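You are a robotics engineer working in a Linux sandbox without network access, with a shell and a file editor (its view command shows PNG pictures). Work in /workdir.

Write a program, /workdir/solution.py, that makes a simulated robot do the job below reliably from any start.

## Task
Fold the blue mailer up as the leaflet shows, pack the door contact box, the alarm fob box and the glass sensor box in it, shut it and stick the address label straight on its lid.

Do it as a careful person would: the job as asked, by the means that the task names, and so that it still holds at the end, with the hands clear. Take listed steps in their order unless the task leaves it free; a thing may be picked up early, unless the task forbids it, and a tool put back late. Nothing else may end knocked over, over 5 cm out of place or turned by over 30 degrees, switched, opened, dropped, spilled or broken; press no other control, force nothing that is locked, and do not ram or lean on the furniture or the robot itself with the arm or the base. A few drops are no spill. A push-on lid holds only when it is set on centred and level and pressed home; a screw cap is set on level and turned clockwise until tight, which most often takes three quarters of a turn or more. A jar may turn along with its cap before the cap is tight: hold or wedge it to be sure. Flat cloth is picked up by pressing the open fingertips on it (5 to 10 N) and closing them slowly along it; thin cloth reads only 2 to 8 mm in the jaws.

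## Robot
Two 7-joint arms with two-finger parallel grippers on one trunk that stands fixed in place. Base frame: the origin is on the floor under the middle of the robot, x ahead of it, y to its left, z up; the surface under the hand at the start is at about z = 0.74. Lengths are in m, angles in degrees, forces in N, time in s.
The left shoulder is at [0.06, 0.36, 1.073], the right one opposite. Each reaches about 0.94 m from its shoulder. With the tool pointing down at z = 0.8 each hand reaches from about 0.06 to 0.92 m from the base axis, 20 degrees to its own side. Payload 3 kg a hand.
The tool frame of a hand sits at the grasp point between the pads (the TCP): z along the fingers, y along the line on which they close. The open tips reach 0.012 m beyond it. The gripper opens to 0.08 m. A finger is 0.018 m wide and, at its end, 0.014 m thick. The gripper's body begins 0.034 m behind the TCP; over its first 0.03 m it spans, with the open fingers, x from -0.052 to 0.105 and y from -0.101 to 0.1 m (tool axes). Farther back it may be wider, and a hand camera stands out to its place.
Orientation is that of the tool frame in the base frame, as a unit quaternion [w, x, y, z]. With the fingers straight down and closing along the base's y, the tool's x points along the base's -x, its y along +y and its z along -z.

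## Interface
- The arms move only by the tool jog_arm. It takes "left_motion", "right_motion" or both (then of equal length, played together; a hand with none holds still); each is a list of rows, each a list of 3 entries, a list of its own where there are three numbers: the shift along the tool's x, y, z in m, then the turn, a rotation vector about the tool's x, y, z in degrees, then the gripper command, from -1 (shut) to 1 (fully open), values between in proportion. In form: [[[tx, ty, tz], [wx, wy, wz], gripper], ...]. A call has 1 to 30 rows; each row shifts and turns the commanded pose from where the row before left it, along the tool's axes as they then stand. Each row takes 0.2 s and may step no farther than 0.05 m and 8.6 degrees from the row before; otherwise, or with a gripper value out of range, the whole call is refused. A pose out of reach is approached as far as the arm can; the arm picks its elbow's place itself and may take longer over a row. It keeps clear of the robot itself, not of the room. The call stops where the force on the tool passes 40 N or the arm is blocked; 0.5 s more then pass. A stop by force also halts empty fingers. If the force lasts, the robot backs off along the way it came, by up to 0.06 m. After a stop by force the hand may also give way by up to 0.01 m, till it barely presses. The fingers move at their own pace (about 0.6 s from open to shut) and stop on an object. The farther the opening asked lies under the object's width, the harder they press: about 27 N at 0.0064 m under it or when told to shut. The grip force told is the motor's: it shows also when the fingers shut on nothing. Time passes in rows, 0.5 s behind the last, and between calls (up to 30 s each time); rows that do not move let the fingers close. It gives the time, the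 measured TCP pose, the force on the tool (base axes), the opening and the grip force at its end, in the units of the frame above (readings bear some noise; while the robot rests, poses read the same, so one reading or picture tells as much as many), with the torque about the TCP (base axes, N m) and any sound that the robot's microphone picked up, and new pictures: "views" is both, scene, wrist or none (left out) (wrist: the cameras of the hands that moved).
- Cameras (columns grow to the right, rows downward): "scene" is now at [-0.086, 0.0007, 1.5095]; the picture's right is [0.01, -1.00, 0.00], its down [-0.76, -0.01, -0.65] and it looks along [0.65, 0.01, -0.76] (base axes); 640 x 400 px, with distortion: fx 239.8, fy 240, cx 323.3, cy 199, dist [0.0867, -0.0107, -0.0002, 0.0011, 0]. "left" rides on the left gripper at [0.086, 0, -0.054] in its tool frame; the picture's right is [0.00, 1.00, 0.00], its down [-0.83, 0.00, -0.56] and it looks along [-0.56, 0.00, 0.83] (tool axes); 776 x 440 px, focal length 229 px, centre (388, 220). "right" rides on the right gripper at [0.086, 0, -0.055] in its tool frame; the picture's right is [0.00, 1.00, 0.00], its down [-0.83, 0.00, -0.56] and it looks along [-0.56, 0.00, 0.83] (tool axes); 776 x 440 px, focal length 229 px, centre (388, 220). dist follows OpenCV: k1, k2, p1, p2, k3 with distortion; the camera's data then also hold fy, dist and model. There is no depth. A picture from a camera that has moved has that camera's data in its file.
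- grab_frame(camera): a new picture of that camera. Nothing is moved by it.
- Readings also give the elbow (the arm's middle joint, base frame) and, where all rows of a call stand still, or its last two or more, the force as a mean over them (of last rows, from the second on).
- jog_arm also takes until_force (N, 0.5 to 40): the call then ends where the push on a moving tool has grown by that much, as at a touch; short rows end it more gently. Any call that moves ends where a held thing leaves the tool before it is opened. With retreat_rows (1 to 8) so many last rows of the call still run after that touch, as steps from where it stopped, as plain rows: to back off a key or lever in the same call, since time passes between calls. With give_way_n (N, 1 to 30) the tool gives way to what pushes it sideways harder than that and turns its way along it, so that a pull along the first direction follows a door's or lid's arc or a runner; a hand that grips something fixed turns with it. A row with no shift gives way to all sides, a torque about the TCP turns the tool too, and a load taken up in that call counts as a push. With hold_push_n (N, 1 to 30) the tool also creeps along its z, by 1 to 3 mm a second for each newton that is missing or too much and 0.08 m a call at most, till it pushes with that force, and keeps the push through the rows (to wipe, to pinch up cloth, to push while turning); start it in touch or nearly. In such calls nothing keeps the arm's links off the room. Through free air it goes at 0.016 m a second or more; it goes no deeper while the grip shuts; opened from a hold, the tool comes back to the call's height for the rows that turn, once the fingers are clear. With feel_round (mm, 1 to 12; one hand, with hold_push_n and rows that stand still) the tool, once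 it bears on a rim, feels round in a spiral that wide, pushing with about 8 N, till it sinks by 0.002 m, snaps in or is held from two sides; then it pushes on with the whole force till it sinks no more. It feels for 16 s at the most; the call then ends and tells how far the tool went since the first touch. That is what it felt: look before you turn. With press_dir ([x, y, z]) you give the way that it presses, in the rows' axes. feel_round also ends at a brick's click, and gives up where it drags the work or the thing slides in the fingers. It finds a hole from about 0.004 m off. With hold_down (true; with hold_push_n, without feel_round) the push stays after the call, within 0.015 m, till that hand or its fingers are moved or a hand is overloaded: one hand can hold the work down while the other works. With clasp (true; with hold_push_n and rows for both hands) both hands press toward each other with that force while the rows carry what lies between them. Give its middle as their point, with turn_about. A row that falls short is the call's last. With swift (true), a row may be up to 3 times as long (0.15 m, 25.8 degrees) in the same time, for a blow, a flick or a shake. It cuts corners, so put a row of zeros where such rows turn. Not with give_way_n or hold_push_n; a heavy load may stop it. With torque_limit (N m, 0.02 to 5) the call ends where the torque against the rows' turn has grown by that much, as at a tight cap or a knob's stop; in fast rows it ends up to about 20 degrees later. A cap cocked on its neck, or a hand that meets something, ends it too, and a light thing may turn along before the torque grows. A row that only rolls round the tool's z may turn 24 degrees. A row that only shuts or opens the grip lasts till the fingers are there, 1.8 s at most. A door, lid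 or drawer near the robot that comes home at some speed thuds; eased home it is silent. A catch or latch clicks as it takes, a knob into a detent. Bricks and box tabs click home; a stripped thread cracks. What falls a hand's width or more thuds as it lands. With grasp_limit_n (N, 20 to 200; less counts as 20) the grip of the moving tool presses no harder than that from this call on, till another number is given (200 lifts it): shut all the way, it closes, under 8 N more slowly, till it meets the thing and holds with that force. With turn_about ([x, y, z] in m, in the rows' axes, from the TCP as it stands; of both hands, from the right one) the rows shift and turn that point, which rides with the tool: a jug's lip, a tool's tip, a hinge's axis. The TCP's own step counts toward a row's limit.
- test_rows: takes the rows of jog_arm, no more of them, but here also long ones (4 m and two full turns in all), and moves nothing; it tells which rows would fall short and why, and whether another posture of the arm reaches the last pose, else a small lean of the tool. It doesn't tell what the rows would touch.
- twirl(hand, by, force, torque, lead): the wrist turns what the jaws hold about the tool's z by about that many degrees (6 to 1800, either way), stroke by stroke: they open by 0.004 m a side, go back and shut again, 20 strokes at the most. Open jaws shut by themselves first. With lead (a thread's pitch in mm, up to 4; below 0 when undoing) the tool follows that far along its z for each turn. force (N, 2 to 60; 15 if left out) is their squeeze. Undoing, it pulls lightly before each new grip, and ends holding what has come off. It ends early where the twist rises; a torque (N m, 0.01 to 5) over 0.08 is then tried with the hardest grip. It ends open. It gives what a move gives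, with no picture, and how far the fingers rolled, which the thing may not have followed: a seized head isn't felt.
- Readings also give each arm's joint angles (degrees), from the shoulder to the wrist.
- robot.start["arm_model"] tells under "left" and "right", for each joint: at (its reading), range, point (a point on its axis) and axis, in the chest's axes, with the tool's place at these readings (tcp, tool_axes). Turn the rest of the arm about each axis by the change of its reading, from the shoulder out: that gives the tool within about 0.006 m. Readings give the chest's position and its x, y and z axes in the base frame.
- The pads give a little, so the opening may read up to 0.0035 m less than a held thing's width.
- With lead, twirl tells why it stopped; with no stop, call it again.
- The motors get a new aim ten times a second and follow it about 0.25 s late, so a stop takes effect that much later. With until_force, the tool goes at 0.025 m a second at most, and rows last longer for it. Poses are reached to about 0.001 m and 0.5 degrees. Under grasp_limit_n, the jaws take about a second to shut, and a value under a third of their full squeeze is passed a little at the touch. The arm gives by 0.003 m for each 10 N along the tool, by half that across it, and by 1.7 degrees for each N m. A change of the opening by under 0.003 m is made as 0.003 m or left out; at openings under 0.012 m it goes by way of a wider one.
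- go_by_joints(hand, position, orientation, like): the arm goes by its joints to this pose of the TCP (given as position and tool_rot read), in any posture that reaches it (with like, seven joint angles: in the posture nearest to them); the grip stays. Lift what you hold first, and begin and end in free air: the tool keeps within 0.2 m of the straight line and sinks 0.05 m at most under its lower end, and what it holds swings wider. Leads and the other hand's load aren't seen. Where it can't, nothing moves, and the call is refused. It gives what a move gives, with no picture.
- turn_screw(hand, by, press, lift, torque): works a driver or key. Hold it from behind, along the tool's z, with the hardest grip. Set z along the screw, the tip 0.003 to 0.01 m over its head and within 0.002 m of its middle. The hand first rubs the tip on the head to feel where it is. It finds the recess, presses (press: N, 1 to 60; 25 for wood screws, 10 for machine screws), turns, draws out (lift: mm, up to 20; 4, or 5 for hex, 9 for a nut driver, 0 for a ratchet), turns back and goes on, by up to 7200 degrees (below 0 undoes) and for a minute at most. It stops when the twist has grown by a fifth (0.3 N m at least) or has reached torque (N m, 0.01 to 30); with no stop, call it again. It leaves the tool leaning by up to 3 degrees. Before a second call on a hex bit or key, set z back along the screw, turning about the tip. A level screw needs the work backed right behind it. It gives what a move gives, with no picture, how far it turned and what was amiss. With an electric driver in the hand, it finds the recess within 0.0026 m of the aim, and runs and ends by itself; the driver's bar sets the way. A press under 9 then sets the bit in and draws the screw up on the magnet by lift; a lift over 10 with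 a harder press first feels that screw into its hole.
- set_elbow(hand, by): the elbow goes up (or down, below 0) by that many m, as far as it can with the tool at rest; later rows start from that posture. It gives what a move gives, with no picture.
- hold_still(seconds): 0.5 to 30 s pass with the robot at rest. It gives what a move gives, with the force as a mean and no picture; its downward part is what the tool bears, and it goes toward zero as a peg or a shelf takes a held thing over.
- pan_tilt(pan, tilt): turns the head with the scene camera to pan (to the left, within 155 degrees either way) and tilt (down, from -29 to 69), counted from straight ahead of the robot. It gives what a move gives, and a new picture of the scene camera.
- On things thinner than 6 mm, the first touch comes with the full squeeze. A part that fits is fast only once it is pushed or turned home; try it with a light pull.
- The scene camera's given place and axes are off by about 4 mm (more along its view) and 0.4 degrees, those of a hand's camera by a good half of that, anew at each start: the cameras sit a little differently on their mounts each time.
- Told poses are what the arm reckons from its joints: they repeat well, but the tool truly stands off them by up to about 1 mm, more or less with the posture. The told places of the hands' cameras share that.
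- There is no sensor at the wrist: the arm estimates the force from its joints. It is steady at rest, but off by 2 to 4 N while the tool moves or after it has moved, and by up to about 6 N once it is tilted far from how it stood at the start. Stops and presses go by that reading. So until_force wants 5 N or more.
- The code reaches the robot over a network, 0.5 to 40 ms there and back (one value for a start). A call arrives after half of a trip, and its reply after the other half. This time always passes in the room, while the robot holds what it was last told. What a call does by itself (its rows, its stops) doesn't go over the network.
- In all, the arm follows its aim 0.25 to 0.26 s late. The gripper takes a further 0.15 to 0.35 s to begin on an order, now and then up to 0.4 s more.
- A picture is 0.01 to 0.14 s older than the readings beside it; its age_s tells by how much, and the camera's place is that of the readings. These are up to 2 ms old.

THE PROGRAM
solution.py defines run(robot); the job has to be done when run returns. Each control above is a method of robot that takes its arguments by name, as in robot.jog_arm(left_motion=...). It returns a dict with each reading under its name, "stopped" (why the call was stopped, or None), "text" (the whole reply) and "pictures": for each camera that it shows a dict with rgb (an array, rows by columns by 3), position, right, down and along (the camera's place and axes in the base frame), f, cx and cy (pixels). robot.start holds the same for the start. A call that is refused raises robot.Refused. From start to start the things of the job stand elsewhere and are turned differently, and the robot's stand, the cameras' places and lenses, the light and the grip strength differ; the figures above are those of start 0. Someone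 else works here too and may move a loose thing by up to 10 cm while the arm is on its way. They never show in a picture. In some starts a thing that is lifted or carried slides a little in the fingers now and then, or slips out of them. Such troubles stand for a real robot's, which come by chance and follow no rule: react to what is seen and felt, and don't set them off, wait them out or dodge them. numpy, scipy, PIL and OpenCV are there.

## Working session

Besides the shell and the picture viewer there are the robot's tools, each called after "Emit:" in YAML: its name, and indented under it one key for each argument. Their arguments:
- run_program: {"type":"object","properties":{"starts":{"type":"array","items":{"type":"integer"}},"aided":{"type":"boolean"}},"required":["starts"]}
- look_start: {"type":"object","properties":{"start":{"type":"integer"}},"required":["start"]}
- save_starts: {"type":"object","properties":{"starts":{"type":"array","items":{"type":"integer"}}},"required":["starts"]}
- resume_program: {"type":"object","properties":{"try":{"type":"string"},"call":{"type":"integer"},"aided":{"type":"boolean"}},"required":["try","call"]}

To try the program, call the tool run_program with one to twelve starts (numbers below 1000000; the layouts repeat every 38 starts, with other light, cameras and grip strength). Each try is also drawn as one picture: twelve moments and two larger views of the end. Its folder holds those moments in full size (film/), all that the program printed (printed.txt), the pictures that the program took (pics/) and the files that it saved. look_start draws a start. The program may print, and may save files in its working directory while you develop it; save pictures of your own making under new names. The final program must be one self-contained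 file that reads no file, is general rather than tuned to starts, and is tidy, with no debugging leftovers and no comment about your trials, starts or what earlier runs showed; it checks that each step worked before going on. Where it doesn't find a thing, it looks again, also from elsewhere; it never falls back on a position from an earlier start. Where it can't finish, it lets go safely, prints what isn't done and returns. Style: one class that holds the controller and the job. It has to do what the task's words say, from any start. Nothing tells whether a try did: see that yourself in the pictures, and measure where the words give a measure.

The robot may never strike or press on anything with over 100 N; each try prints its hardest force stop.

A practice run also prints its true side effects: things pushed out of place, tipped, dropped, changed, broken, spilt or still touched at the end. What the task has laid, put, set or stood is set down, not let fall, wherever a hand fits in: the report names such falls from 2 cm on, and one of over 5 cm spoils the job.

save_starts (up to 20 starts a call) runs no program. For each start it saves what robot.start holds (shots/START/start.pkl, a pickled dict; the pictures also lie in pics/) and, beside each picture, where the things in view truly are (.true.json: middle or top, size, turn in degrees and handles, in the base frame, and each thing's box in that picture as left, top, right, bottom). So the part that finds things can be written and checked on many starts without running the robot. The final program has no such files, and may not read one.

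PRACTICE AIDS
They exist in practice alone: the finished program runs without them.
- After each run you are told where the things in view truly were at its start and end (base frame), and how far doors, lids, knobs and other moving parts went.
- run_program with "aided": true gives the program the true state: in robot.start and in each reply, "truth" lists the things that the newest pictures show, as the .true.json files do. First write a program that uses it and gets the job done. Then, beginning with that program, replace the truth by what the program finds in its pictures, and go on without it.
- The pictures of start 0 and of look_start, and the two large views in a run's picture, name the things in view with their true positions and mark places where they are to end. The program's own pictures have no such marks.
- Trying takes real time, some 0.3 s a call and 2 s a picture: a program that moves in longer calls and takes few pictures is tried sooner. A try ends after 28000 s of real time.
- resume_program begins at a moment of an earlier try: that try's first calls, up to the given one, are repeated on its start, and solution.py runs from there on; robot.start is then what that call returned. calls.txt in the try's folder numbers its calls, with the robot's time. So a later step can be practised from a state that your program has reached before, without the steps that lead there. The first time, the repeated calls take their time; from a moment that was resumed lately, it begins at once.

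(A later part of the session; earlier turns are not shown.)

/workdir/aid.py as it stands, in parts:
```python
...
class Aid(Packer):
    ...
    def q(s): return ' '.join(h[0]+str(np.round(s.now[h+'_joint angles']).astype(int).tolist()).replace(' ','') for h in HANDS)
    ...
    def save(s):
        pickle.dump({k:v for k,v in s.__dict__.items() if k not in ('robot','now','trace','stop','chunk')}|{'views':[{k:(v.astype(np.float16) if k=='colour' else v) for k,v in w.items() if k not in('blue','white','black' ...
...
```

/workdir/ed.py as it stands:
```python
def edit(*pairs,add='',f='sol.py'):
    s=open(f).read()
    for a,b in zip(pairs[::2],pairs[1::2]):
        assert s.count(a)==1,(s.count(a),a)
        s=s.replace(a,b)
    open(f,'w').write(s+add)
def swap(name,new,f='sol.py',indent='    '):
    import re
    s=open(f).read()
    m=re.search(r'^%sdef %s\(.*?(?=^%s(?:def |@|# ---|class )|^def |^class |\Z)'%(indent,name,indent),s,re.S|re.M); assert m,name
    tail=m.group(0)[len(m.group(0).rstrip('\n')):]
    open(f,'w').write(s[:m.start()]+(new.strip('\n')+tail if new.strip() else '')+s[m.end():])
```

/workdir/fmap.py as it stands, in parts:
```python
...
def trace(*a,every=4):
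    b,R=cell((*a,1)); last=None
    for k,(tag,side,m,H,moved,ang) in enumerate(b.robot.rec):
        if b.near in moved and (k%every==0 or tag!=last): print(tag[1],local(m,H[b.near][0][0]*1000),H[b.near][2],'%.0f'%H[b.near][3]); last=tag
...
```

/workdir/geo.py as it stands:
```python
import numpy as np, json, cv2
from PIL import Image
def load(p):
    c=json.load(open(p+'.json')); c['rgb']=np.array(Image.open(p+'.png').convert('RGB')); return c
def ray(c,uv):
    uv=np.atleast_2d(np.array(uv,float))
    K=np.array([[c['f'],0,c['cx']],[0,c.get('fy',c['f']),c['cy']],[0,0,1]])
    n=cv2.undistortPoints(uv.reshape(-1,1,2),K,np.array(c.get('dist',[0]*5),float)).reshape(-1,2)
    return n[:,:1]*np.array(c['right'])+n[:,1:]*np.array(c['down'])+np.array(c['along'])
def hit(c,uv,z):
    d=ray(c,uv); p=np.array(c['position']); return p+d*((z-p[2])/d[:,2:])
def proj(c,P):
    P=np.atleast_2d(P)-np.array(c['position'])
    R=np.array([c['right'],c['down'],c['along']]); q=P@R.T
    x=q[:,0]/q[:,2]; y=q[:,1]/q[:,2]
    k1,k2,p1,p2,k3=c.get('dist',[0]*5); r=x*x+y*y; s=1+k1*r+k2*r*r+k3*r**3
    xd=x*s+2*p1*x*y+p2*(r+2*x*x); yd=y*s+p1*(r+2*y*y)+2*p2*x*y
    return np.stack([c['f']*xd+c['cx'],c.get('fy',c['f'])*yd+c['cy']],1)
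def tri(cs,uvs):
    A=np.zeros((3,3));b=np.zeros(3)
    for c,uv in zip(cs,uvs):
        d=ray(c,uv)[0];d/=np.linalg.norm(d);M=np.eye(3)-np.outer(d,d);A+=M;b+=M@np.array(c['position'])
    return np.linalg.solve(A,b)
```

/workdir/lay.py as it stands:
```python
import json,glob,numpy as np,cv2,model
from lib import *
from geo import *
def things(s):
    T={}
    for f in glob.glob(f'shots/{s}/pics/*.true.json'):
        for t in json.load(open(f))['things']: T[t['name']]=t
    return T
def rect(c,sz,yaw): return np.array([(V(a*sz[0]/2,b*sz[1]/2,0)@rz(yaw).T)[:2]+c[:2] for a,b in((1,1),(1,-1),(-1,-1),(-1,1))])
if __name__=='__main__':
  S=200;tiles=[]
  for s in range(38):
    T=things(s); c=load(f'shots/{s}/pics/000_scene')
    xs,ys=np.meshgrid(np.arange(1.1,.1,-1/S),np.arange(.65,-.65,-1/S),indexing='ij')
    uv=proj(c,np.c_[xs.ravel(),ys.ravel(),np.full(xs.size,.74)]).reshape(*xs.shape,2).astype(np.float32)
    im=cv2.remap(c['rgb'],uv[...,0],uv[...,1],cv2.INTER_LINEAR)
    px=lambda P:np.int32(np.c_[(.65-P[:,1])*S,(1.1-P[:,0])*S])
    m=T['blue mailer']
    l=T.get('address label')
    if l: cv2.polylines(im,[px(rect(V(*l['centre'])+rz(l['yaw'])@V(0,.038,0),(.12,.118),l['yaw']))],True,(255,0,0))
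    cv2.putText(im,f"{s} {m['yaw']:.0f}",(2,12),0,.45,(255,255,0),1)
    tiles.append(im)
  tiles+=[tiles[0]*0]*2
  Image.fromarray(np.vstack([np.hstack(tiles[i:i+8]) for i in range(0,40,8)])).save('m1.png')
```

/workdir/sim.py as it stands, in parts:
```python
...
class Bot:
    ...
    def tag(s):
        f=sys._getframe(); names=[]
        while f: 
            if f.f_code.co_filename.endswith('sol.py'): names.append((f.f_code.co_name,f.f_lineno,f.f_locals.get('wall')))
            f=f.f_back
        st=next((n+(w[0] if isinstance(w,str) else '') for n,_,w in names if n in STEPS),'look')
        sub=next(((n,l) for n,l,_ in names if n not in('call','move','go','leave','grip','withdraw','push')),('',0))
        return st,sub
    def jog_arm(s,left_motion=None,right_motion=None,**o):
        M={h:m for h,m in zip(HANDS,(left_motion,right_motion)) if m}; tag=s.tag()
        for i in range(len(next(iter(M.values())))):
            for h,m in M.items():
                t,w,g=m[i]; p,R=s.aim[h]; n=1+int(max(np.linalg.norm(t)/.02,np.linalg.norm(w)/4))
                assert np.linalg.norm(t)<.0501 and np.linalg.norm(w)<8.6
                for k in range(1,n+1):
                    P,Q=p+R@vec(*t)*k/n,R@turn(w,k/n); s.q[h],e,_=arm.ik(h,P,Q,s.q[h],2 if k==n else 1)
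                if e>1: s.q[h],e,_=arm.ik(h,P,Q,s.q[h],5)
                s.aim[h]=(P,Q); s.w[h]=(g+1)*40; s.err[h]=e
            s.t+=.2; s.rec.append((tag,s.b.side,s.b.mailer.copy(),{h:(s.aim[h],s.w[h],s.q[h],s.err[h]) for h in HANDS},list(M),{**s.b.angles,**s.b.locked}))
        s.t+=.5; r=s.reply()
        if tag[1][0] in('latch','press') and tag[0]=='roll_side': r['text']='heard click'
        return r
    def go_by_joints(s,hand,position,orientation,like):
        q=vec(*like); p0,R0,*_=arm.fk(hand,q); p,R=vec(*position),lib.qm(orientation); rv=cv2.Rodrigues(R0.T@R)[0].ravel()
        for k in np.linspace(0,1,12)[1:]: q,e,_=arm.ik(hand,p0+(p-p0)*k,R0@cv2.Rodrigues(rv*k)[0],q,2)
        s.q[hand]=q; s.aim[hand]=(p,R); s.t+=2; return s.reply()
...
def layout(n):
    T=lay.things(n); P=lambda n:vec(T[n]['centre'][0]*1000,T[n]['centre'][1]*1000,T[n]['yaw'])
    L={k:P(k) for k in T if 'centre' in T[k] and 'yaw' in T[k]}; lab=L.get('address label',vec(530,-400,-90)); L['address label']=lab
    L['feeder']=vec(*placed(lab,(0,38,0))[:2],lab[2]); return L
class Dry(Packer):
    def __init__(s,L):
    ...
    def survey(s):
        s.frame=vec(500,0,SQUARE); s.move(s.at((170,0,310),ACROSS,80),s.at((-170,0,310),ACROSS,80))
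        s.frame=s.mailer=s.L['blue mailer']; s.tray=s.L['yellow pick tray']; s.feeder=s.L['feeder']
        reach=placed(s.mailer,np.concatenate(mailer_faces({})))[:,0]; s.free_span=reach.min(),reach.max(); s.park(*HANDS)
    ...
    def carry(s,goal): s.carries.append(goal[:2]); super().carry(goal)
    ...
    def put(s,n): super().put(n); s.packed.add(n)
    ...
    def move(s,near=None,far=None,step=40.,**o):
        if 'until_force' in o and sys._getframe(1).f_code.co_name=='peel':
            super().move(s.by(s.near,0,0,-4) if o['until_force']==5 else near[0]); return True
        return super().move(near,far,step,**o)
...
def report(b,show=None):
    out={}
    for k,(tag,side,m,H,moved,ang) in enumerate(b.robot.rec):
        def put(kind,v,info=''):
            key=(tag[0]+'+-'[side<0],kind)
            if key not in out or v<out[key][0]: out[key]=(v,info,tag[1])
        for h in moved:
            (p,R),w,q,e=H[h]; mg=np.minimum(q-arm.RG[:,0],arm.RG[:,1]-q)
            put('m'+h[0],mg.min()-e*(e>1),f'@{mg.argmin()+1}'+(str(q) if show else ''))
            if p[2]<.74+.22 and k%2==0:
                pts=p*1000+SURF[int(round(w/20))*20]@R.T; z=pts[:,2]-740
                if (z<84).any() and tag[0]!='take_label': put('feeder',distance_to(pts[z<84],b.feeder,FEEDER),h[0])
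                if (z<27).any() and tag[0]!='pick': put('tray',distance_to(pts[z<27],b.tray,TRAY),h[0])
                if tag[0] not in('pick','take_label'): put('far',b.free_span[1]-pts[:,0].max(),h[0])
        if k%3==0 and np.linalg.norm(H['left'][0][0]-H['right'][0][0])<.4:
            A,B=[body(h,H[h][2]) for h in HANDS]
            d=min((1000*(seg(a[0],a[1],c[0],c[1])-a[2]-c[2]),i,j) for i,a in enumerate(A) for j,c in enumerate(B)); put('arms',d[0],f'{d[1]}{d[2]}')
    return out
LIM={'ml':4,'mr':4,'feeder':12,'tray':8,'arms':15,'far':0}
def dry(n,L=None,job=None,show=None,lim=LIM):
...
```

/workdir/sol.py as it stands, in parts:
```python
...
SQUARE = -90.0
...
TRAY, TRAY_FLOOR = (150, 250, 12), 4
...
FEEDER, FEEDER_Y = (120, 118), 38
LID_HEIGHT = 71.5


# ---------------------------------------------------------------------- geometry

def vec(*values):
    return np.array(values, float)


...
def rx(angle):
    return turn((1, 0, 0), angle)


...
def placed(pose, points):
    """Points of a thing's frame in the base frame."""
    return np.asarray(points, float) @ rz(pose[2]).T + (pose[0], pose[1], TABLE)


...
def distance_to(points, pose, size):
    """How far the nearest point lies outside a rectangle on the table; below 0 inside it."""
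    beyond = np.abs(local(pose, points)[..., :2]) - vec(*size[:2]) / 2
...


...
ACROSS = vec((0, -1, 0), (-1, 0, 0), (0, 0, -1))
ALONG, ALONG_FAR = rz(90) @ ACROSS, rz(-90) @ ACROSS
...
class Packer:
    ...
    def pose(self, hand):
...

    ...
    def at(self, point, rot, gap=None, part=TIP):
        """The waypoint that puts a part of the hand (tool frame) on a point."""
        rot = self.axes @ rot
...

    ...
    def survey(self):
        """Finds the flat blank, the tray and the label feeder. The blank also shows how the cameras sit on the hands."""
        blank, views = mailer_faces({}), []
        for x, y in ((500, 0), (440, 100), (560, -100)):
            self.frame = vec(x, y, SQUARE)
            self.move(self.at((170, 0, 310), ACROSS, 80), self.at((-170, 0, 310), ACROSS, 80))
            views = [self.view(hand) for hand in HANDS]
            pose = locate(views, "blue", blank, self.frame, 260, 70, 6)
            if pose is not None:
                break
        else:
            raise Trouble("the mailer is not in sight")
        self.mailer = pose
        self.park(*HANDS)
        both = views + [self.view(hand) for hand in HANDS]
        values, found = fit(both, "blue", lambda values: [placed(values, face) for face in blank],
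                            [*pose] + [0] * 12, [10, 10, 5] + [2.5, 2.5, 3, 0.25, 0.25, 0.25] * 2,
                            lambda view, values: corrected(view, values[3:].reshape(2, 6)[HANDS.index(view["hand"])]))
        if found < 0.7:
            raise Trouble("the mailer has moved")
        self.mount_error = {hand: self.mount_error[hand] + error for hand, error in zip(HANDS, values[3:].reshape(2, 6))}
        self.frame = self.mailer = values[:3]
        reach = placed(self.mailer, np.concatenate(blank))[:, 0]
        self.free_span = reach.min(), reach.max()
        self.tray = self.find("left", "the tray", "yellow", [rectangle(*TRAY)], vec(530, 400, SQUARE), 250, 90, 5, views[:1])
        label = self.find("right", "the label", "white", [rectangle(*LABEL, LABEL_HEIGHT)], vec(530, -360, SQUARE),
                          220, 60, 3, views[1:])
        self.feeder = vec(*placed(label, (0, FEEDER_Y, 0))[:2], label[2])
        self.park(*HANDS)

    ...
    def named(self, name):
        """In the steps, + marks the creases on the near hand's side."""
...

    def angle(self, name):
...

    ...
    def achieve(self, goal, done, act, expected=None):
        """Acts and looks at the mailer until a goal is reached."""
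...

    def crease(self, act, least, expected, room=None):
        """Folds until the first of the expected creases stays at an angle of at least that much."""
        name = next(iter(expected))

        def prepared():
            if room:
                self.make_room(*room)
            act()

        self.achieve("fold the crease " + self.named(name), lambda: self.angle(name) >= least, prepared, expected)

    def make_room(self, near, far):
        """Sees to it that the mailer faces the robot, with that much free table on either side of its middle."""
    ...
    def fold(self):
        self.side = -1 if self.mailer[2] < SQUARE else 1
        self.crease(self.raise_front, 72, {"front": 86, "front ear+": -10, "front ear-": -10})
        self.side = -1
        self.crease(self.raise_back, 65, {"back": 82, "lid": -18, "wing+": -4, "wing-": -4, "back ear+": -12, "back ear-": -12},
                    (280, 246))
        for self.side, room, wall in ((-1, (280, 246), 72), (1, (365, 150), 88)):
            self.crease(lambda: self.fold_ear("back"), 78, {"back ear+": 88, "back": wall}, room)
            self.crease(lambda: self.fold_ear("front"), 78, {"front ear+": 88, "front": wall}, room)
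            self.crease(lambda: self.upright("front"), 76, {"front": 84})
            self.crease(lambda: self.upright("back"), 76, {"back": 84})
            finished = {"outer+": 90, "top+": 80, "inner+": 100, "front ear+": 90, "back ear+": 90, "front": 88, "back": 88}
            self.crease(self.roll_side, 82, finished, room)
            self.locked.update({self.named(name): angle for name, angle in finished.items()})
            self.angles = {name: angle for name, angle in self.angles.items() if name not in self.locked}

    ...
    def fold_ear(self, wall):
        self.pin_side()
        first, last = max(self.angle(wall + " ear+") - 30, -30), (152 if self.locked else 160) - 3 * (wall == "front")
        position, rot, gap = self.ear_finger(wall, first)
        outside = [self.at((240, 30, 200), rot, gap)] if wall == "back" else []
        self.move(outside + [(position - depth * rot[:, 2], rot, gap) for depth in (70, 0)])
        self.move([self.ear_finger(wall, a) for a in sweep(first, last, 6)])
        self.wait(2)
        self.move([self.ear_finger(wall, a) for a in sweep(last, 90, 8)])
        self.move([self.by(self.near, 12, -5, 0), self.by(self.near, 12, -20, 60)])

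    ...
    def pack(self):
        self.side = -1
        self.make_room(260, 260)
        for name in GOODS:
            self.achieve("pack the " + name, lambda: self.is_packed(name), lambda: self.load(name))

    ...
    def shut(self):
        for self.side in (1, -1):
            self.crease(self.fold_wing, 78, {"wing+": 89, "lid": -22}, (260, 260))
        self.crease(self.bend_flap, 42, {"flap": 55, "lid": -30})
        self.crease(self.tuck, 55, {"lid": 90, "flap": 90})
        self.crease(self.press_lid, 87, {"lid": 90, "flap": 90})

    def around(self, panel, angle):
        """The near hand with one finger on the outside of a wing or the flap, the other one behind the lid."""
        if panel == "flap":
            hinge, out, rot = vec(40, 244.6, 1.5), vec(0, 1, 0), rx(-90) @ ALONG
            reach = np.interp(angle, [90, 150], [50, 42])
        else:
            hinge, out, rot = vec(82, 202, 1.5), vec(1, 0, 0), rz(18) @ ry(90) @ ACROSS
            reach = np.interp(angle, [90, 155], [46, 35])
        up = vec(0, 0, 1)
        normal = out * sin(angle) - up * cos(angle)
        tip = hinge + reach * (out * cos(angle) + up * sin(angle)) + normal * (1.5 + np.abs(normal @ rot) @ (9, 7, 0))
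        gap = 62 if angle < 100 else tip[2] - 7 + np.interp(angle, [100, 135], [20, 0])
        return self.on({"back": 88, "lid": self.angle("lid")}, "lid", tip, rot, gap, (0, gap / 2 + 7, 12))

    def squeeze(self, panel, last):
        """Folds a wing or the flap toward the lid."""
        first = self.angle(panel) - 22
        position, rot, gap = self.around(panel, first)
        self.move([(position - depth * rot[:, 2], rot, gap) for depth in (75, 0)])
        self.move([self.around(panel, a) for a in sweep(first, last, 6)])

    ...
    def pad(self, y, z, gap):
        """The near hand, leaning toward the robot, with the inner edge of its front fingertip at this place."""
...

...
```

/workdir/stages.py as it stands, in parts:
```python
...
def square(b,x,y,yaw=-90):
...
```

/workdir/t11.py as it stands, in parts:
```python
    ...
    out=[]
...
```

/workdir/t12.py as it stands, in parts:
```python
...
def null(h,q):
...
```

```bash
cd /workdir; python -c "
from fmap import *
trace('earb2',1,480,100,-90,every=7); print(); trace('earb',-1,480,-40,-90,every=14); print(); trace('front',1,440,-100,-90,every=14)"
```

```text
('fold_ear', 845) [162.   2. 301.] [ 27. -10.   5. 139.  34.  37. -76.] 0
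('fold_ear', 845) [185.   8. 275.] [ 26. -10.   9. 148.  39.  17. -59.] 0
('fold_ear', 845) [234.  21. 217.] [-54. -18.  90. 157.  17. -10.  17.] 0
('fold_ear', 845) [212.  33. 163.] [-127.  -18.  143.  149.  -47.  -31.   32.] 0
('fold_ear', 845) [178.  45. 106.] [-164.  -33.  164.  120. -105.  -33.   39.] 70
('fold_ear', 845) [132.  46.  48.] [-146.  -43.  164.  110. -100.  -33.   45.] 72
('fold_ear', 846) [134.  44.  48.] [-147.  -42.  164.  118.  -85.  -33.   28.] 72
('fold_ear', 846) [141.  30.  48.] [-147.  -41.  164.  121.  -86.  -33.   28.] 71
('fold_ear', 846) [139.  10.  51.] [-146.  -40.  164.  117.  -99.  -33.   47.] 55
('fold_ear', 846) [119.   6.  57.] [-143.  -41.  164.  114. -104.  -33.   77.] 29
('fold_ear', 846) [103.   8.  57.] [-127.  -44.  151.  107. -114.  -33.  118.] 7
('fold_ear', 846) [91. 13. 54.] [-109.  -48.  134.  119.  -88.  -33.  118.] 56
('fold_ear', 846) [73. 14. 53.] [-115.  -33.  160.  125.    6.   15.   42.] 0
('fold_ear', 846) [46. 23. 52.] [-112.  -36.  158.  121.    5.   15.   46.] 0
('fold_ear', 848) [45. 24. 52.] [-112.  -37.  158.  121.    5.   15.   46.] 0
('fold_ear', 848) [57. 17. 53.] [-113.  -35.  158.  123.    5.   15.   45.] 0
('fold_ear', 848) [78. 15. 53.] [-116.  -33.  160.  126.    6.   15.   42.] 0
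('fold_ear', 849) [89. 12. 53.] [-121.  -31.  164.  128.    8.   12.   33.] 0
('fold_ear', 849) [96. -0. 92.] [-117.  -24.  160.  133.    6.   15.   35.] 0
('park', 492) [ 96.  -6. 141.] [-113.  -16.  156.  134.    1.   21.   38.] 0
('park', 492) [ 96.  -6. 180.] [-111.  -11.  154.  134.   -2.   26.   40.] 0
('park', 492) [111.  -4. 229.] [-115.   -2.  155.  138.    1.   25.   12.] 0
('park', 492) [147.  -1. 296.] [-113.    9.  147.  138.   22.   36.  -62.] 0

('fold_ear', 845) [-162.    3.  301.] [ 25. -11.  -3. 138.  33.  51. -96.] 1
('fold_ear', 845) [-170.    7.  292.] [  25.   -8.   -5.  135.   33.   56. -104.] 0
('fold_ear', 845) [-223.   41.  180.] [  20.   21.   -7.  113.   24.   81. -156.] 0
('fold_ear', 845) [-137.   49.   51.] [  24.   28.   -0.  128.   82.   35. -141.] 0
('fold_ear', 846) [-134.   47.   44.] [  24.   29.    0.  128.   83.   35. -141.] 0
('fold_ear', 846) [-142.   16.   50.] [  25.   25.    1.  133.   86.   33. -141.] 0
('fold_ear', 846) [-104.   13.   60.] [ 43.  25.  -4. 133.  68.  12. -67.] 1
('fold_ear', 846) [-76.  19.  57.] [ 81.  36. -37. 130.  43.  16.   9.] 0
('fold_ear', 846) [-39.  45.  58.] [ 82.  41. -38. 123.  42.  17.  13.] 0
('fold_ear', 848) [-40.  44.  58.] [ 82.  41. -38. 123.  42.  17.  13.] 0
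('fold_ear', 848) [-70.  21.  58.] [ 82.  36. -38. 130.  43.  16.  10.] 0
('fold_ear', 849) [-89.  17.  57.] [ 76.  32. -33. 132.  45.  14.  -0.] 0
('fold_ear', 849) [-96.  -1. 117.] [ 89.  23. -47. 139.  34.  18.   9.] 0
('park', 492) [-96.  -1. 151.] [ 98.  18. -57. 140.  26.  22.  14.] 0
('park', 492) [-137.   -0.  277.] [ 164.   15. -134.  143.   42.   38.  -65.] 1

('peel', 732) [141. -23. 286.] [ 17. -29.  -6. 157.  24.  51. -93.] 1
('peel', 732) [ 99. -92. 215.] [ 20. -31.   8. 169.  22.  39. -80.] 1
('peel', 732) [  55. -148.   52.] [ 17.   7.  16. 169. -28.   4. -29.] 0
('peel', 733) [  55. -148.   12.] [ 39.  19.  -9. 164. -46.  -4. -14.] 0
('peel', 734) [  55. -147.   12.] [ 38.  19.  -8. 164. -46.  -4. -14.] 0
('peel', 737) [  55. -147.   12.] [ 38.  19.  -8. 164. -46.  -4. -14.] 0
('peel', 737) [  55. -147.   15.] [ 37.  18.  -7. 164. -45.  -3. -14.] 0
('peel', 737) [  55. -143.   36.] [ 24.  12.   6. 166. -40.   2. -20.] 0
('peel', 738) [  55. -137.   50.] [ 15.   9.  17. 167. -31.   5. -28.] 0
('peel', 738) [  55. -133.   55.] [ 11.   8.  21. 167. -27.   6. -31.] 0
('raise_front', 751) [  55. -134.   69.] [  5.   3.  31. 169. -13.   8. -41.] 1
('raise_front', 754) [  55. -156.   68.] [  7.   2.  31. 173. -15.   4. -30.] 1
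('raise_front', 754) [  55. -163.   62.] [ -48.   22.   76.  166. -110.   28.  119.] 0
('raise_front', 754) [  55. -125.   25.] [ -57.   65.   69.  164. -125.   68.  116.] 0
('raise_front', 754) [ 55. -90.  58.] [ -60.   66.   74.  166. -132.   75.  116.] 0
('raise_front', 754) [ 55. -44.  46.] [ -59.   68.   71.  159. -133.   71.  112.] 0
('raise_front', 756) [ 55. -36.  38.] [ -59.   69.   70.  156. -131.   69.  109.] 0
('raise_front', 758) [ 55. -32.  33.] [ -58.   69.   70.  155. -129.   68.  108.] 0
('raise_front', 758) [ 55. -38.  40.] [ -59.   68.   70.  157. -131.   70.  110.] 0
('raise_front', 758) [ 55. -77.  59.] [ -61.   67.   74.  164. -131.   74.  115.] 0
('park', 492) [  95. -130.  154.] [-83.  74.  99. 167. -77.  76.  83.] 1
('park', 492) [141. -31. 284.] [-91.  97. 111. 155. -69.  87.  -3.] 0
```

```bash
cd /workdir; python - <<'E'
from ed import *
edit("outside = [self.at((240, 30, 200), rot, gap)]","outside = [(self.at((240, 30, 200), ACROSS)[0], rot, gap)]")
import lay,json,glob
from lib import *
from geo import *
for s in range(38):
    T=lay.things(s)
    if not all(k in T for k in('yellow pick tray','label feeder')): print(s,'missing',[k for k in T if 'mailer' not in k])
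S=170;tiles=[]
for s in range(38):
    c=load(f'shots/{s}/pics/000_scene')
    xs,ys=np.meshgrid(np.arange(1.05,.15,-1/S),np.arange(.6,-.6,-1/S),indexing='ij')
    uv=proj(c,np.c_[xs.ravel(),ys.ravel(),np.full(xs.size,.74)]).reshape(*xs.shape,2).astype(np.float32)
    im=cv2.remap(c['rgb'],uv[...,0],uv[...,1],cv2.INTER_LINEAR)
    for x in (.3,.4): im[int((1.05-x)*S),::3]=(255,0,0)
    cv2.putText(im,f"{s}",(2,12),0,.45,(255,255,0),1); tiles.append(im)
tiles+=[tiles[0]*0]*2
from PIL import Image
Image.fromarray(np.vstack([np.hstack(tiles[i:i+8]) for i in range(0,40,8)])).save('m1.png')
E
```

```text
0 missing ['door contact box', 'alarm fob box', 'glass sensor box', 'address label', 'yellow pick tray']
1 missing ['door contact box', 'alarm fob box', 'glass sensor box', 'address label', 'yellow pick tray']
2 missing ['door contact box', 'alarm fob box', 'glass sensor box', 'address label', 'yellow pick tray']
3 missing ['door contact box', 'alarm fob box', 'glass sensor box', 'address label', 'yellow pick tray']
6 missing ['door contact box', 'alarm fob box', 'glass sensor box', 'address label', 'yellow pick tray']
7 missing ['door contact box', 'alarm fob box', 'glass sensor box', 'address label', 'yellow pick tray']
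8 missing ['door contact box', 'alarm fob box', 'glass sensor box', 'address label', 'yellow pick tray']
9 missing ['door contact box', 'alarm fob box', 'glass sensor box', 'address label', 'yellow pick tray']
10 missing ['door contact box', 'alarm fob box', 'glass sensor box', 'address label']
11 missing ['door contact box', 'alarm fob box', 'glass sensor box', 'address label', 'label feeder']
12 missing ['door contact box', 'alarm fob box', 'glass sensor box', 'address label', 'yellow pick tray']
13 missing ['door contact box', 'alarm fob box', 'glass sensor box', 'address label', 'yellow pick tray']
15 missing ['door contact box', 'alarm fob box', 'glass sensor box', 'address label', 'yellow pick tray']
16 missing ['door contact box', 'alarm fob box', 'glass sensor box', 'address label', 'yellow pick tray']
17 missing ['door contact box', 'alarm fob box', 'glass sensor box', 'address label', 'yellow pick tray']
18 missing ['door contact box', 'alarm fob box', 'glass sensor box', 'address label', 'yellow pick tray']
19 missing ['door contact box', 'alarm fob box', 'glass sensor box', 'address label', 'yellow pick tray']
21 missing ['door contact box', 'alarm fob box', 'glass sensor box', 'address label']
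22 missing ['door contact box', 'alarm fob box', 'glass sensor box', 'address label', 'yellow pick tray']
24 missing ['door contact box', 'alarm fob box', 'glass sensor box', 'address label', 'yellow pick tray']
25 missing ['door contact box', 'alarm fob box', 'glass sensor box', 'address label', 'yellow pick tray']
26 missing ['door contact box', 'alarm fob box', 'glass sensor box', 'address label', 'yellow pick tray']
27 missing ['door contact box', 'alarm fob box', 'glass sensor box', 'address label', 'yellow pick tray']
28 missing ['door contact box', 'alarm fob box', 'glass sensor box', 'address label', 'yellow pick tray']
29 missing ['door contact box', 'alarm fob box', 'glass sensor box', 'address label', 'label feeder']
30 missing ['door contact box', 'alarm fob box', 'glass sensor box', 'address label', 'yellow pick tray']
31 missing ['door contact box', 'alarm fob box', 'glass sensor box', 'address label', 'yellow pick tray', 'orange t-shirt']
32 missing ['door contact box', 'alarm fob box', 'glass sensor box', 'address label', 'yellow pick tray']
33 missing ['door contact box', 'alarm fob box', 'glass sensor box', 'address label', 'yellow pick tray']
34 missing ['door contact box', 'alarm fob box', 'glass sensor box', 'address label', 'yellow pick tray']
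37 missing ['door contact box', 'alarm fob box', 'glass sensor box', 'address label', 'yellow pick tray']
```

View /workdir/m1.png

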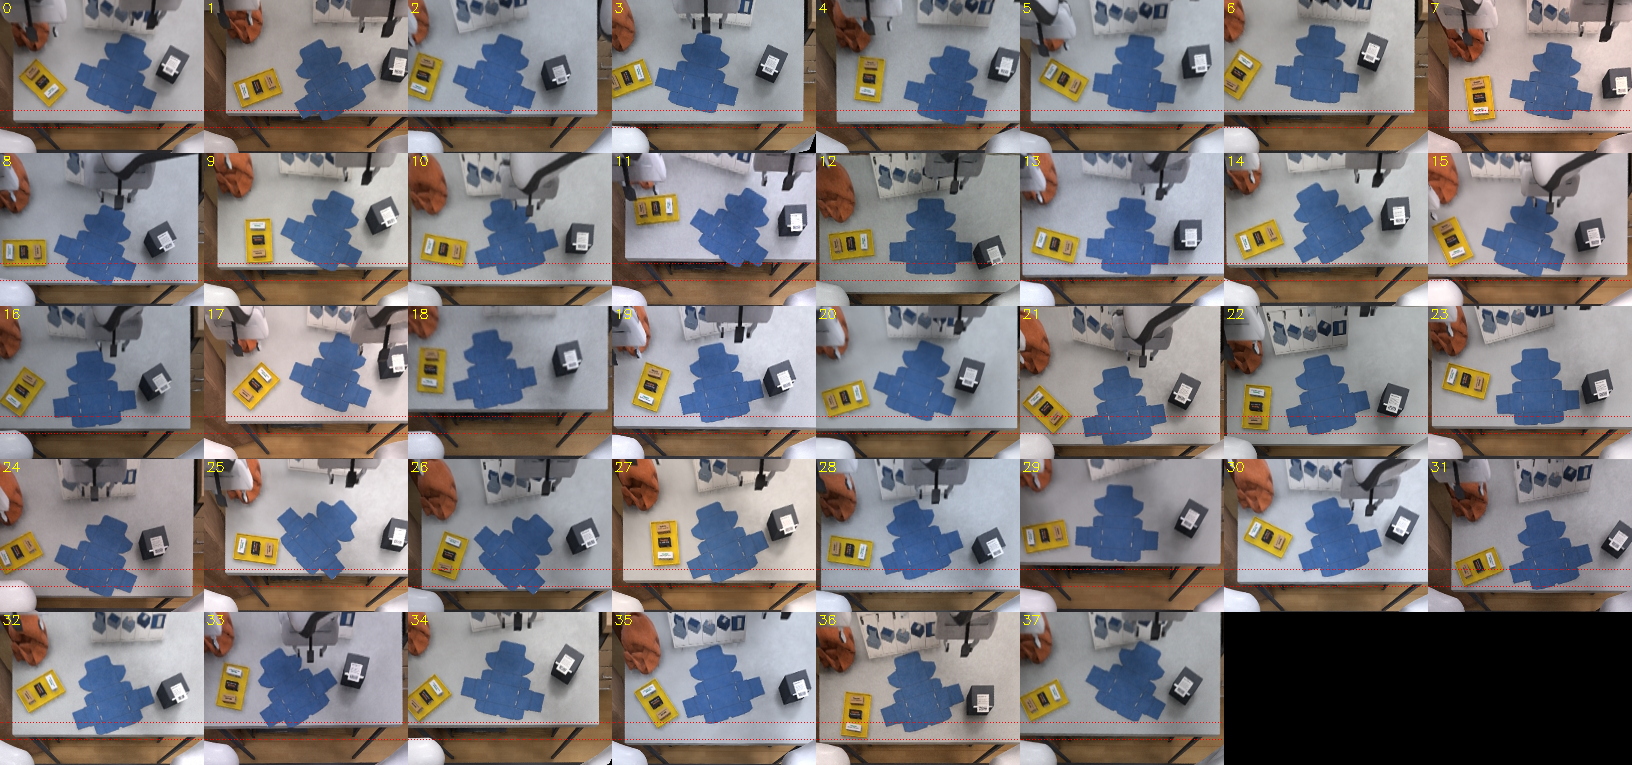

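```bash
cd /workdir; cat > e2.py <<'E'
from ed import *
edit('LID_HEIGHT = 71.5\n','''LID_HEIGHT = 71.5

# The table that card and hands sweep, as (X from, X to, Y from, Y to): while the blank still lies
# flat, and from when its left wall stands. Then the best place for the arms, and how far off will do.
FLAT_ROOM = ([(-285, 252, -70, 105), (-240, 205, 105, 265)], (470, -10), (40, 110))
BOX_ROOM = ([(-100, 370, -125, 75), (-100, 275, 75, 280)], (465, 80), (30, 70))
''')
swap('crease','''
    def crease(self, act, least, expected, room=None):
        """Folds until the first of the expected creases stays at an angle of at least that much."""
        name = next(iter(expected))

        def prepared():
            if room:
                self.make_room(*room)
            act()

        self.achieve("fold the crease " + self.named(name), lambda: self.angle(name) >= least, prepared, expected)
''')
swap('make_room','''
    def make_room(self, areas, best, leeway):
        """Sees to it that the mailer faces the robot, within the blank's span and clear of the tray and the feeder."""
        swept = [(x, y, 0) for x0, x1, y0, y1 in areas for x in np.linspace(x0, x1, 24) for y in np.linspace(y0, y1, 8)]
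        depth = 150 if self.angle("back") > 60 else 320
        first, last = self.free_span[0] + 80, self.free_span[1] - depth

        def clearance(pose):
            points = placed(pose, swept)
            return min(distance_to(points, self.tray, TRAY), distance_to(points, self.feeder, FEEDER), 20)

        def merit(pose):
            return clearance(pose) - np.sum(np.square((pose[:2] - best) / leeway))

        goal = max((vec(x, y, SQUARE) for x in np.linspace(first, last, 30) for y in range(-250, 251, 5)), key=merit)

        def in_place():
            return (clearance(self.mailer) > clearance(goal) - 12 and first - 12 < self.mailer[0] < last + 12
                    and np.all(np.abs(self.mailer - goal) < (*leeway, 7)))

        self.achieve("make room", in_place, lambda: self.carry(goal))
''')
edit('''"back ear-": -12},
                    (280, 246))
        for self.side, room, wall in ((-1, (280, 246), 72), (1, (365, 150), 88)):''','''"back ear-": -12},
                    FLAT_ROOM)
        for self.side, room, wall in ((-1, FLAT_ROOM, 72), (1, BOX_ROOM, 88)):''',
'        self.make_room(260, 260)\n','',
'{"wing+": 89, "lid": -22}, (260, 260))','{"wing+": 89, "lid": -22}, BOX_ROOM)',
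'''        self.move([(position - depth * rot[:, 2], rot, gap) for depth in (75, 0)])
        self.move([self.around(panel''','''        above = position - 25 * rot[:, 2] + (0, 0, 70 * (panel != "flap"))
        self.move([(above, rot, gap), (position, rot, gap)])
        self.move([self.around(panel''',
'hinge, out, rot = vec(40, 244.6, 1.5), vec(0, 1, 0), rx(-90) @ ALONG','hinge, out, rot = vec(40, 244.6, 1.5), vec(0, 1, 0), rx(-90) @ ALONG')
edit("if e>1: s.q[h],e,_=arm.ik(h,P,Q,s.q[h],5)","if e>1: s.q[h],e,_=arm.ik(h,P,Q,s.q[h],25)",
"lab=L.get('address label',vec(530,-400,-90)); L['address label']=lab\n","lab=L.get('address label',vec(530,-400,-90)); L['address label']=lab\n    L.setdefault('yellow pick tray',L['alarm fob box'])\n",
"            put('m'+h[0]","            if k: put('v'+h[0],-np.abs(q-b.robot.rec[k-1][3][h][2]).max()*(tag==b.robot.rec[k-1][0] and tag[1][0]!='park'))\n            put('m'+h[0]",
"LIM={'ml':4,'mr':4,","LIM={'vl':-30,'vr':-30,'ml':-1,'mr':-1,","'arms':15,'far':0","'arms':0,'far':-15",
"if (z<27).any() and tag[0]!='pick': put('tray',distance_to(pts[z<27]","hi=16 if len(ang)>17 and 'flap' in ang or tag[0]=='fold_wing' else 27\n                if (z<hi).any() and tag[0]!='pick': put('tray',distance_to(pts[z<hi]",f='sim.py')
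E
python e2.py; export OMP_NUM_THREADS=1; time python sim.py | cut -c1-330
```

```text
0 [537 -74 -111] [456 -85] [465 80] 840s | 
1 [513 -159 -61] [449 -160] [466 25] 839s | raise_front+ vr -35_:766; raise_front+ mr -174_@5:497; take_label+ vr -44_:1100; stick_label+ mr -82_@7:497; stick_label+ arms -26_00:1114
2 [543  88 -109] [470 75] [465 185] 846s | raise_front- ml -27_@6:762; take_label+ vr -66_:1100; stick_label+ mr -70_@5:497
3 [533 107 -105] [463 15] [468 80] 836s | raise_front- ml -24_@6:762
4 [461 -162 -104] [456 -100] [463 70] 847s | take_wing- far -22_l:797; raise_back- far -16_l:776; tuck- far -31_l:1012; take_label+ mr -2_@6:1100; stick_label+ mr -74_@6:497; stick_label+ arms -32_00:1115
5 [527 -77 -98] [477 -100] [466 65] 837s | take_label+ vr -41_:1100; stick_label+ mr -75_@6:497; stick_label+ arms -32_00:1115
6 [577 50 -96] [519 55] [519 120] 836s | 
7 [492 -126 -100] [469 -100] [467 80] 844s | take_label+ vr -33_:1100; stick_label+ mr -74_@6:497; stick_label+ arms -33_00:1115
8 [431  38 -111] [388 15] [467 145] 834s | raise_front- vl -71_:766; raise_front- ml -54_@4:762; tuck- far -71_l:1012; stick_label+ mr -84_@5:497; stick_label+ arms -9_00:1115
9 [524 -81 -115] [462 -105] [464 80] 848s | take_label+ vr -37_:1100; stick_label+ vr -40_:1114; stick_label+ mr -73_@6:497; stick_label+ arms -33_00:1115
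10 [490 -38 -74] [459 -50] [465 80] 835s | raise_front+ mr -26_@6:762; take_label+ vr -68_:1100; take_label+ mr -34_@1:1100; stick_label+ mr -259_@5:497; stick_label+ arms -13_00:1115
11 [558 -83 -122] [470 -50] [465 80] 844s | take_label+ vr -47_:1100; stick_label+ mr -73_@6:497; stick_label+ arms -33_00:1115
12 [468 -73 -90] [446 -50] [462 80] 837s | tuck- far -28_l:1012; take_label+ vr -86_:1100; take_label+ mr -109_@2:1100
13 [466 -38 -96] [408 -45] [462 85] 835s | tuck- far -27_l:1012; take_label+ vr -79_:1100; take_label+ mr -33_@1:1100; stick_label+ mr -257_@5:497; stick_label+ arms -11_00:1115
14 [558 -49 -60] [485 -60] [469 80] 840s | raise_front+ mr -7_@6:762; take_label+ vr -60_:1100; stick_label+ mr -74_@6:497; stick_label+ arms -33_00:1115
15 [478  40 -108] [469 20] [468 130] 842s | raise_front- ml -27_@6:762; take_wing- far -19_l:797; tuck- far -22_l:1012; take_label+ vr -45_:1100; take_label+ mr -50_@6:1100
16 [478 41 -84] [459 155] 823s | stick_label+ mr -222_@1:1118
17 [597 -140 -111] [516 -150] [516 35] 838s | take_wing- ml -4_@2:797; raise_back- vl -60_:776; raise_back- ml -247_@2:823; look- ml -258_@4:497; look- arms -20_13:497; tuck- vl -53_:1013; tuck- ml -266_@4:1064; tuck- arms -27_03:1064; take_label+ vr -50_:1100; stick_label+ mr -95_@7:497; stick_label+ arms -28_00:1115
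18 [581 91 -79] [514 10] [514 75] 846s | stick_label+ vr -31_:1114
19 [506 -48 -77] [457 -30] [469 85] 845s | raise_front+ mr -14_@6:762; take_label+ vr -51_:1100
20 [535  30 -110] [456 20] [456 150] 837s | raise_front- ml -12_@6:762; carry+ feeder -5_r:524; raise_back- feeder -5_r:511; fold_earb- tray -3_l:854; roll_side- tray 3_l:740; take_label+ vr -32_:1100
21 [370 -11 -80] [343 -10] [504 15] [464 130] 871s | raise_front+ vr -48_:762; fold_wing+ far -45_r:1012; fold_wing- far -50_l:1012; bend_flap- far -50_l:1035; tuck- far -124_l:1012
22 [437 -11 -77] [433 -10] [473 -10] [465 100] 874s | take_wing- far -22_l:797; raise_back- far -16_l:776; pick- vl -66_:964; tuck- far -58_l:1012; take_label+ vr -93_:1100; take_label+ mr -19_@4:1100
23 [476 -42 -86] [421 -40] [466 90] 836s | raise_front+ vr -33_:766; tuck- far -23_l:1012; take_label+ vr -33_:1100; take_label+ mr -30_@6:1100; stick_label+ mr -72_@6:497; stick_label+ arms -31_00:1115
24 [391  45 -113] [348 50] [459 190] 836s | raise_front- vl -43_:740; fold_earb- vl -31_:857; fold_earf- vl -103_:853; fold_earf- ml -35_@4:853; roll_side- vl -38_:740; fold_wing+ far -24_r:1012; fold_wing- far -29_l:1012; bend_flap- far -29_l:1035; tuck- far -104_l:1012; take_label+ vr -91_:1100; take_label+ mr -35_@3:1100; sti
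25 [558 -27 -138] [470 -145] [465 40] 842s | take_label+ vr -60_:1100; stick_label+ mr -78_@6:497; stick_label+ arms -35_00:1115
26 [452  10 -133] [404 -40] [447 -55] [464 80] 877s | raise_front- ml -25_@6:762; carry+ vr -38_:715; take_wing- far -22_l:797; tuck- far -86_l:1012; take_label+ vr -81_:1100; take_label+ mr -8_@7:1100
27 [484 -84 -67] [434 -100] [468 75] 845s | raise_front+ mr -34_@6:762; tuck- far -20_l:1012; take_label+ vr -51_:1100; stick_label+ mr -74_@6:497; stick_label+ arms -33_00:1115
28 [503 -16 -70] [436 -35] [465 85] 839s | raise_front+ mr -18_@6:762
29 [574 39 -93] [520 -10] [520 80] 835s | stick_label+ mr -82_@5:497
30 [519 -74 -72] [462 -90] [467 80] 840s | raise_front+ mr -28_@6:762; take_label+ vr -32_:1100
31 [441 -110 -74] [405 -135] [507 -125] [466 45] 866s | raise_front+ vr -45_:740; tuck- far -56_l:1012; take_label+ vr -40_:1100
32 [492 -68 -70] [445 -55] [463 80] 839s | raise_front+ mr -43_@6:762; take_label+ vr -50_:1100; stick_label+ mr -174_@1:1115
33 [545 42 -57] [469 25] [466 95] 848s | 
34 [561  46 -103] [491 -5] [491 80] 838s | 
35 [556 -55 -72] [482 -95] [479 80] 840s | raise_front+ mr -10_@6:762; take_label+ vr -47_:1100
36 [499 -23 -72] [471 -20] [464 115] 845s | raise_front+ mr -18_@6:762; pick- vl -50_:964; take_label+ vr -36_:1100
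37 [575 -14 -118] [492 10] [487 135] 834s | 
real	3m16.834s
user	6m27.366s
sys	0m0.458s
```

```bash
cd /workdir; cat > t16.py <<'E'
from sim import *
from t12 import null
def solve(h,w,like):
    r=Bot(); r.go_by_joints(h,w[0]/1000,lib.mq(w[1]),like); return arm.ik(h,w[0]/1000,w[1],r.q[h],30)
def manifold(h,w):
    keep=arm.RG.copy(); arm.RG[:]=[[-400,400]]*7; q0,e,_=solve(h,w,[20,30,0,130,0,20,-60]); out=[]
    for sg in (1,-1):
        q=q0; v0=null(h,q)*sg; o=[]
        for k in range(40):
            v=null(h,q); v=v*np.sign(v@v0); v0=v; q,e,_=arm.ik(h,w[0]/1000,w[1],q+v*6,3)
            if k%8==7: o.append(q)
        out=out[::-1]+[q0]+o if sg<0 else o
    arm.RG[:]=keep
    for q in out: print('  ',q,'%.0f'%np.minimum(q-keep[:,0],keep[:,1]-q).min())
if __name__=='__main__':
  for n in (12,1):
    b=Dry(layout(n)); b.frame=b.L['address label']; print(n,b.frame); manifold('right',b.pad(-36,61,48))
  b=Dry(layout(32)); b.frame=b.L['blue mailer']; print(b.frame); manifold('right',b.at((55,-110,30),rx(32)@ACROSS))
E
python t16.py; python -c "
from sim import *
for n in range(38): print(n,*layout(n)['address label'].round().astype(int),end=' | ')"
```

```text
12 [ 395. -405.  -70.]
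   [-106.   83.   78.  173.   50.  -60. -214.] -27
   [-102.   56.   75.  178.   33.  -43. -185.] -10
   [ -94.   37.   63.  180.    4.  -38. -155.] -6
   [ -75.   26.   40.  179.  -22.  -40. -131.] -7
   [ -46.   21.   10.  177.  -37.  -45. -114.] -12
   [ -14.   23.  -20.  175.  -46.  -52. -101.] -19
   [ 17.  35. -47. 172. -51. -65. -85.] -32
   [ 39.  61. -61. 167. -50. -86. -64.] -53
   [  53.   91.  -66.  163.  -40. -107.  -39.] -74
   [  64.  119.  -69.  159.  -23. -121.   -9.] -88
   [  76.  144.  -69.  157.   -3. -126.   24.] -93
1 [ 585. -480.  -99.]
   [ -79.  101.   85.  134.   47.  -78. -205.] -45
   [ -74.   69.   73.  139.   52.  -57. -180.] -24
   [ -62.   44.   57.  144.   43.  -40. -152.] -7
   [ -45.   31.   35.  148.   22.  -32. -123.] 1
   [-24.  26.  10. 149.  -0. -30. -97.] 3
   [ -1.  28. -18. 148. -21. -32. -73.] 1
   [ 21.  36. -44. 145. -40. -38. -48.] -5
   [ 39.  56. -65. 140. -52. -52. -21.] -19
   [ 49.  86. -78. 135. -49. -74.   4.] -41
   [ 51. 117. -91. 130. -37. -92.  29.] -59
   [  43.  145. -110.  127.  -20. -103.   55.] -70
[492. -68. -70.]
   [ -74.  168.   68.  145.   -1. -111. -159.] -78
   [ -55.  143.   76.  146.   16. -108. -130.] -75
   [ -45.  113.   72.  149.   31.  -97. -100.] -64
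   [-34.  82.  66. 154.  40. -81. -71.] -48
   [-18.  54.  54. 158.  39. -63. -44.] -30
   [  6.  37.  32. 162.  28. -52. -18.] -19
   [ 34.  31.   3. 164.  14. -47.   3.] -14
   [ 61.  34. -25. 164.  -2. -45.  25.] -12
   [ 83.  45. -49. 163. -21. -49.  51.] -16
   [ 99.  68. -64. 159. -37. -60.  81.] -27
   [110.  98. -72. 155. -40. -77. 110.] -44
0 587 -365 -119 | 1 585 -480 -99 | 2 550 -270 -72 | 3 589 -293 -114 | 4 580 -468 -104 | 5 601 -421 -83 | 6 652 -241 -111 | 7 490 -493 -85 | 8 469 -342 -61 | 9 603 -429 -65 | 10 475 -381 -94 | 11 581 -433 -87 | 12 395 -405 -70 | 13 483 -368 -89 | 14 593 -390 -85 | 15 490 -335 -77 | 16 532 -315 -58 | 17 647 -490 -83 | 18 644 -320 -76 | 19 539 -377 -69 | 20 562 -260 -107 | 21 465 -321 -116 | 22 416 -355 -107 | 23 491 -375 -76 | 24 465 -282 -75 | 25 535 -495 -101 | 26 515 -412 -66 | 27 591 -396 -73 | 28 467 -401 -64 | 29 615 -351 -119 | 30 588 -393 -117 | 31 512 -457 -125 | 32 516 -413 -64 | 33 618 -263 -104 | 34 657 -291 -123 | 35 541 -465 -73 | 36 452 -339 -90 | 37 544 -320 -125 | 
```

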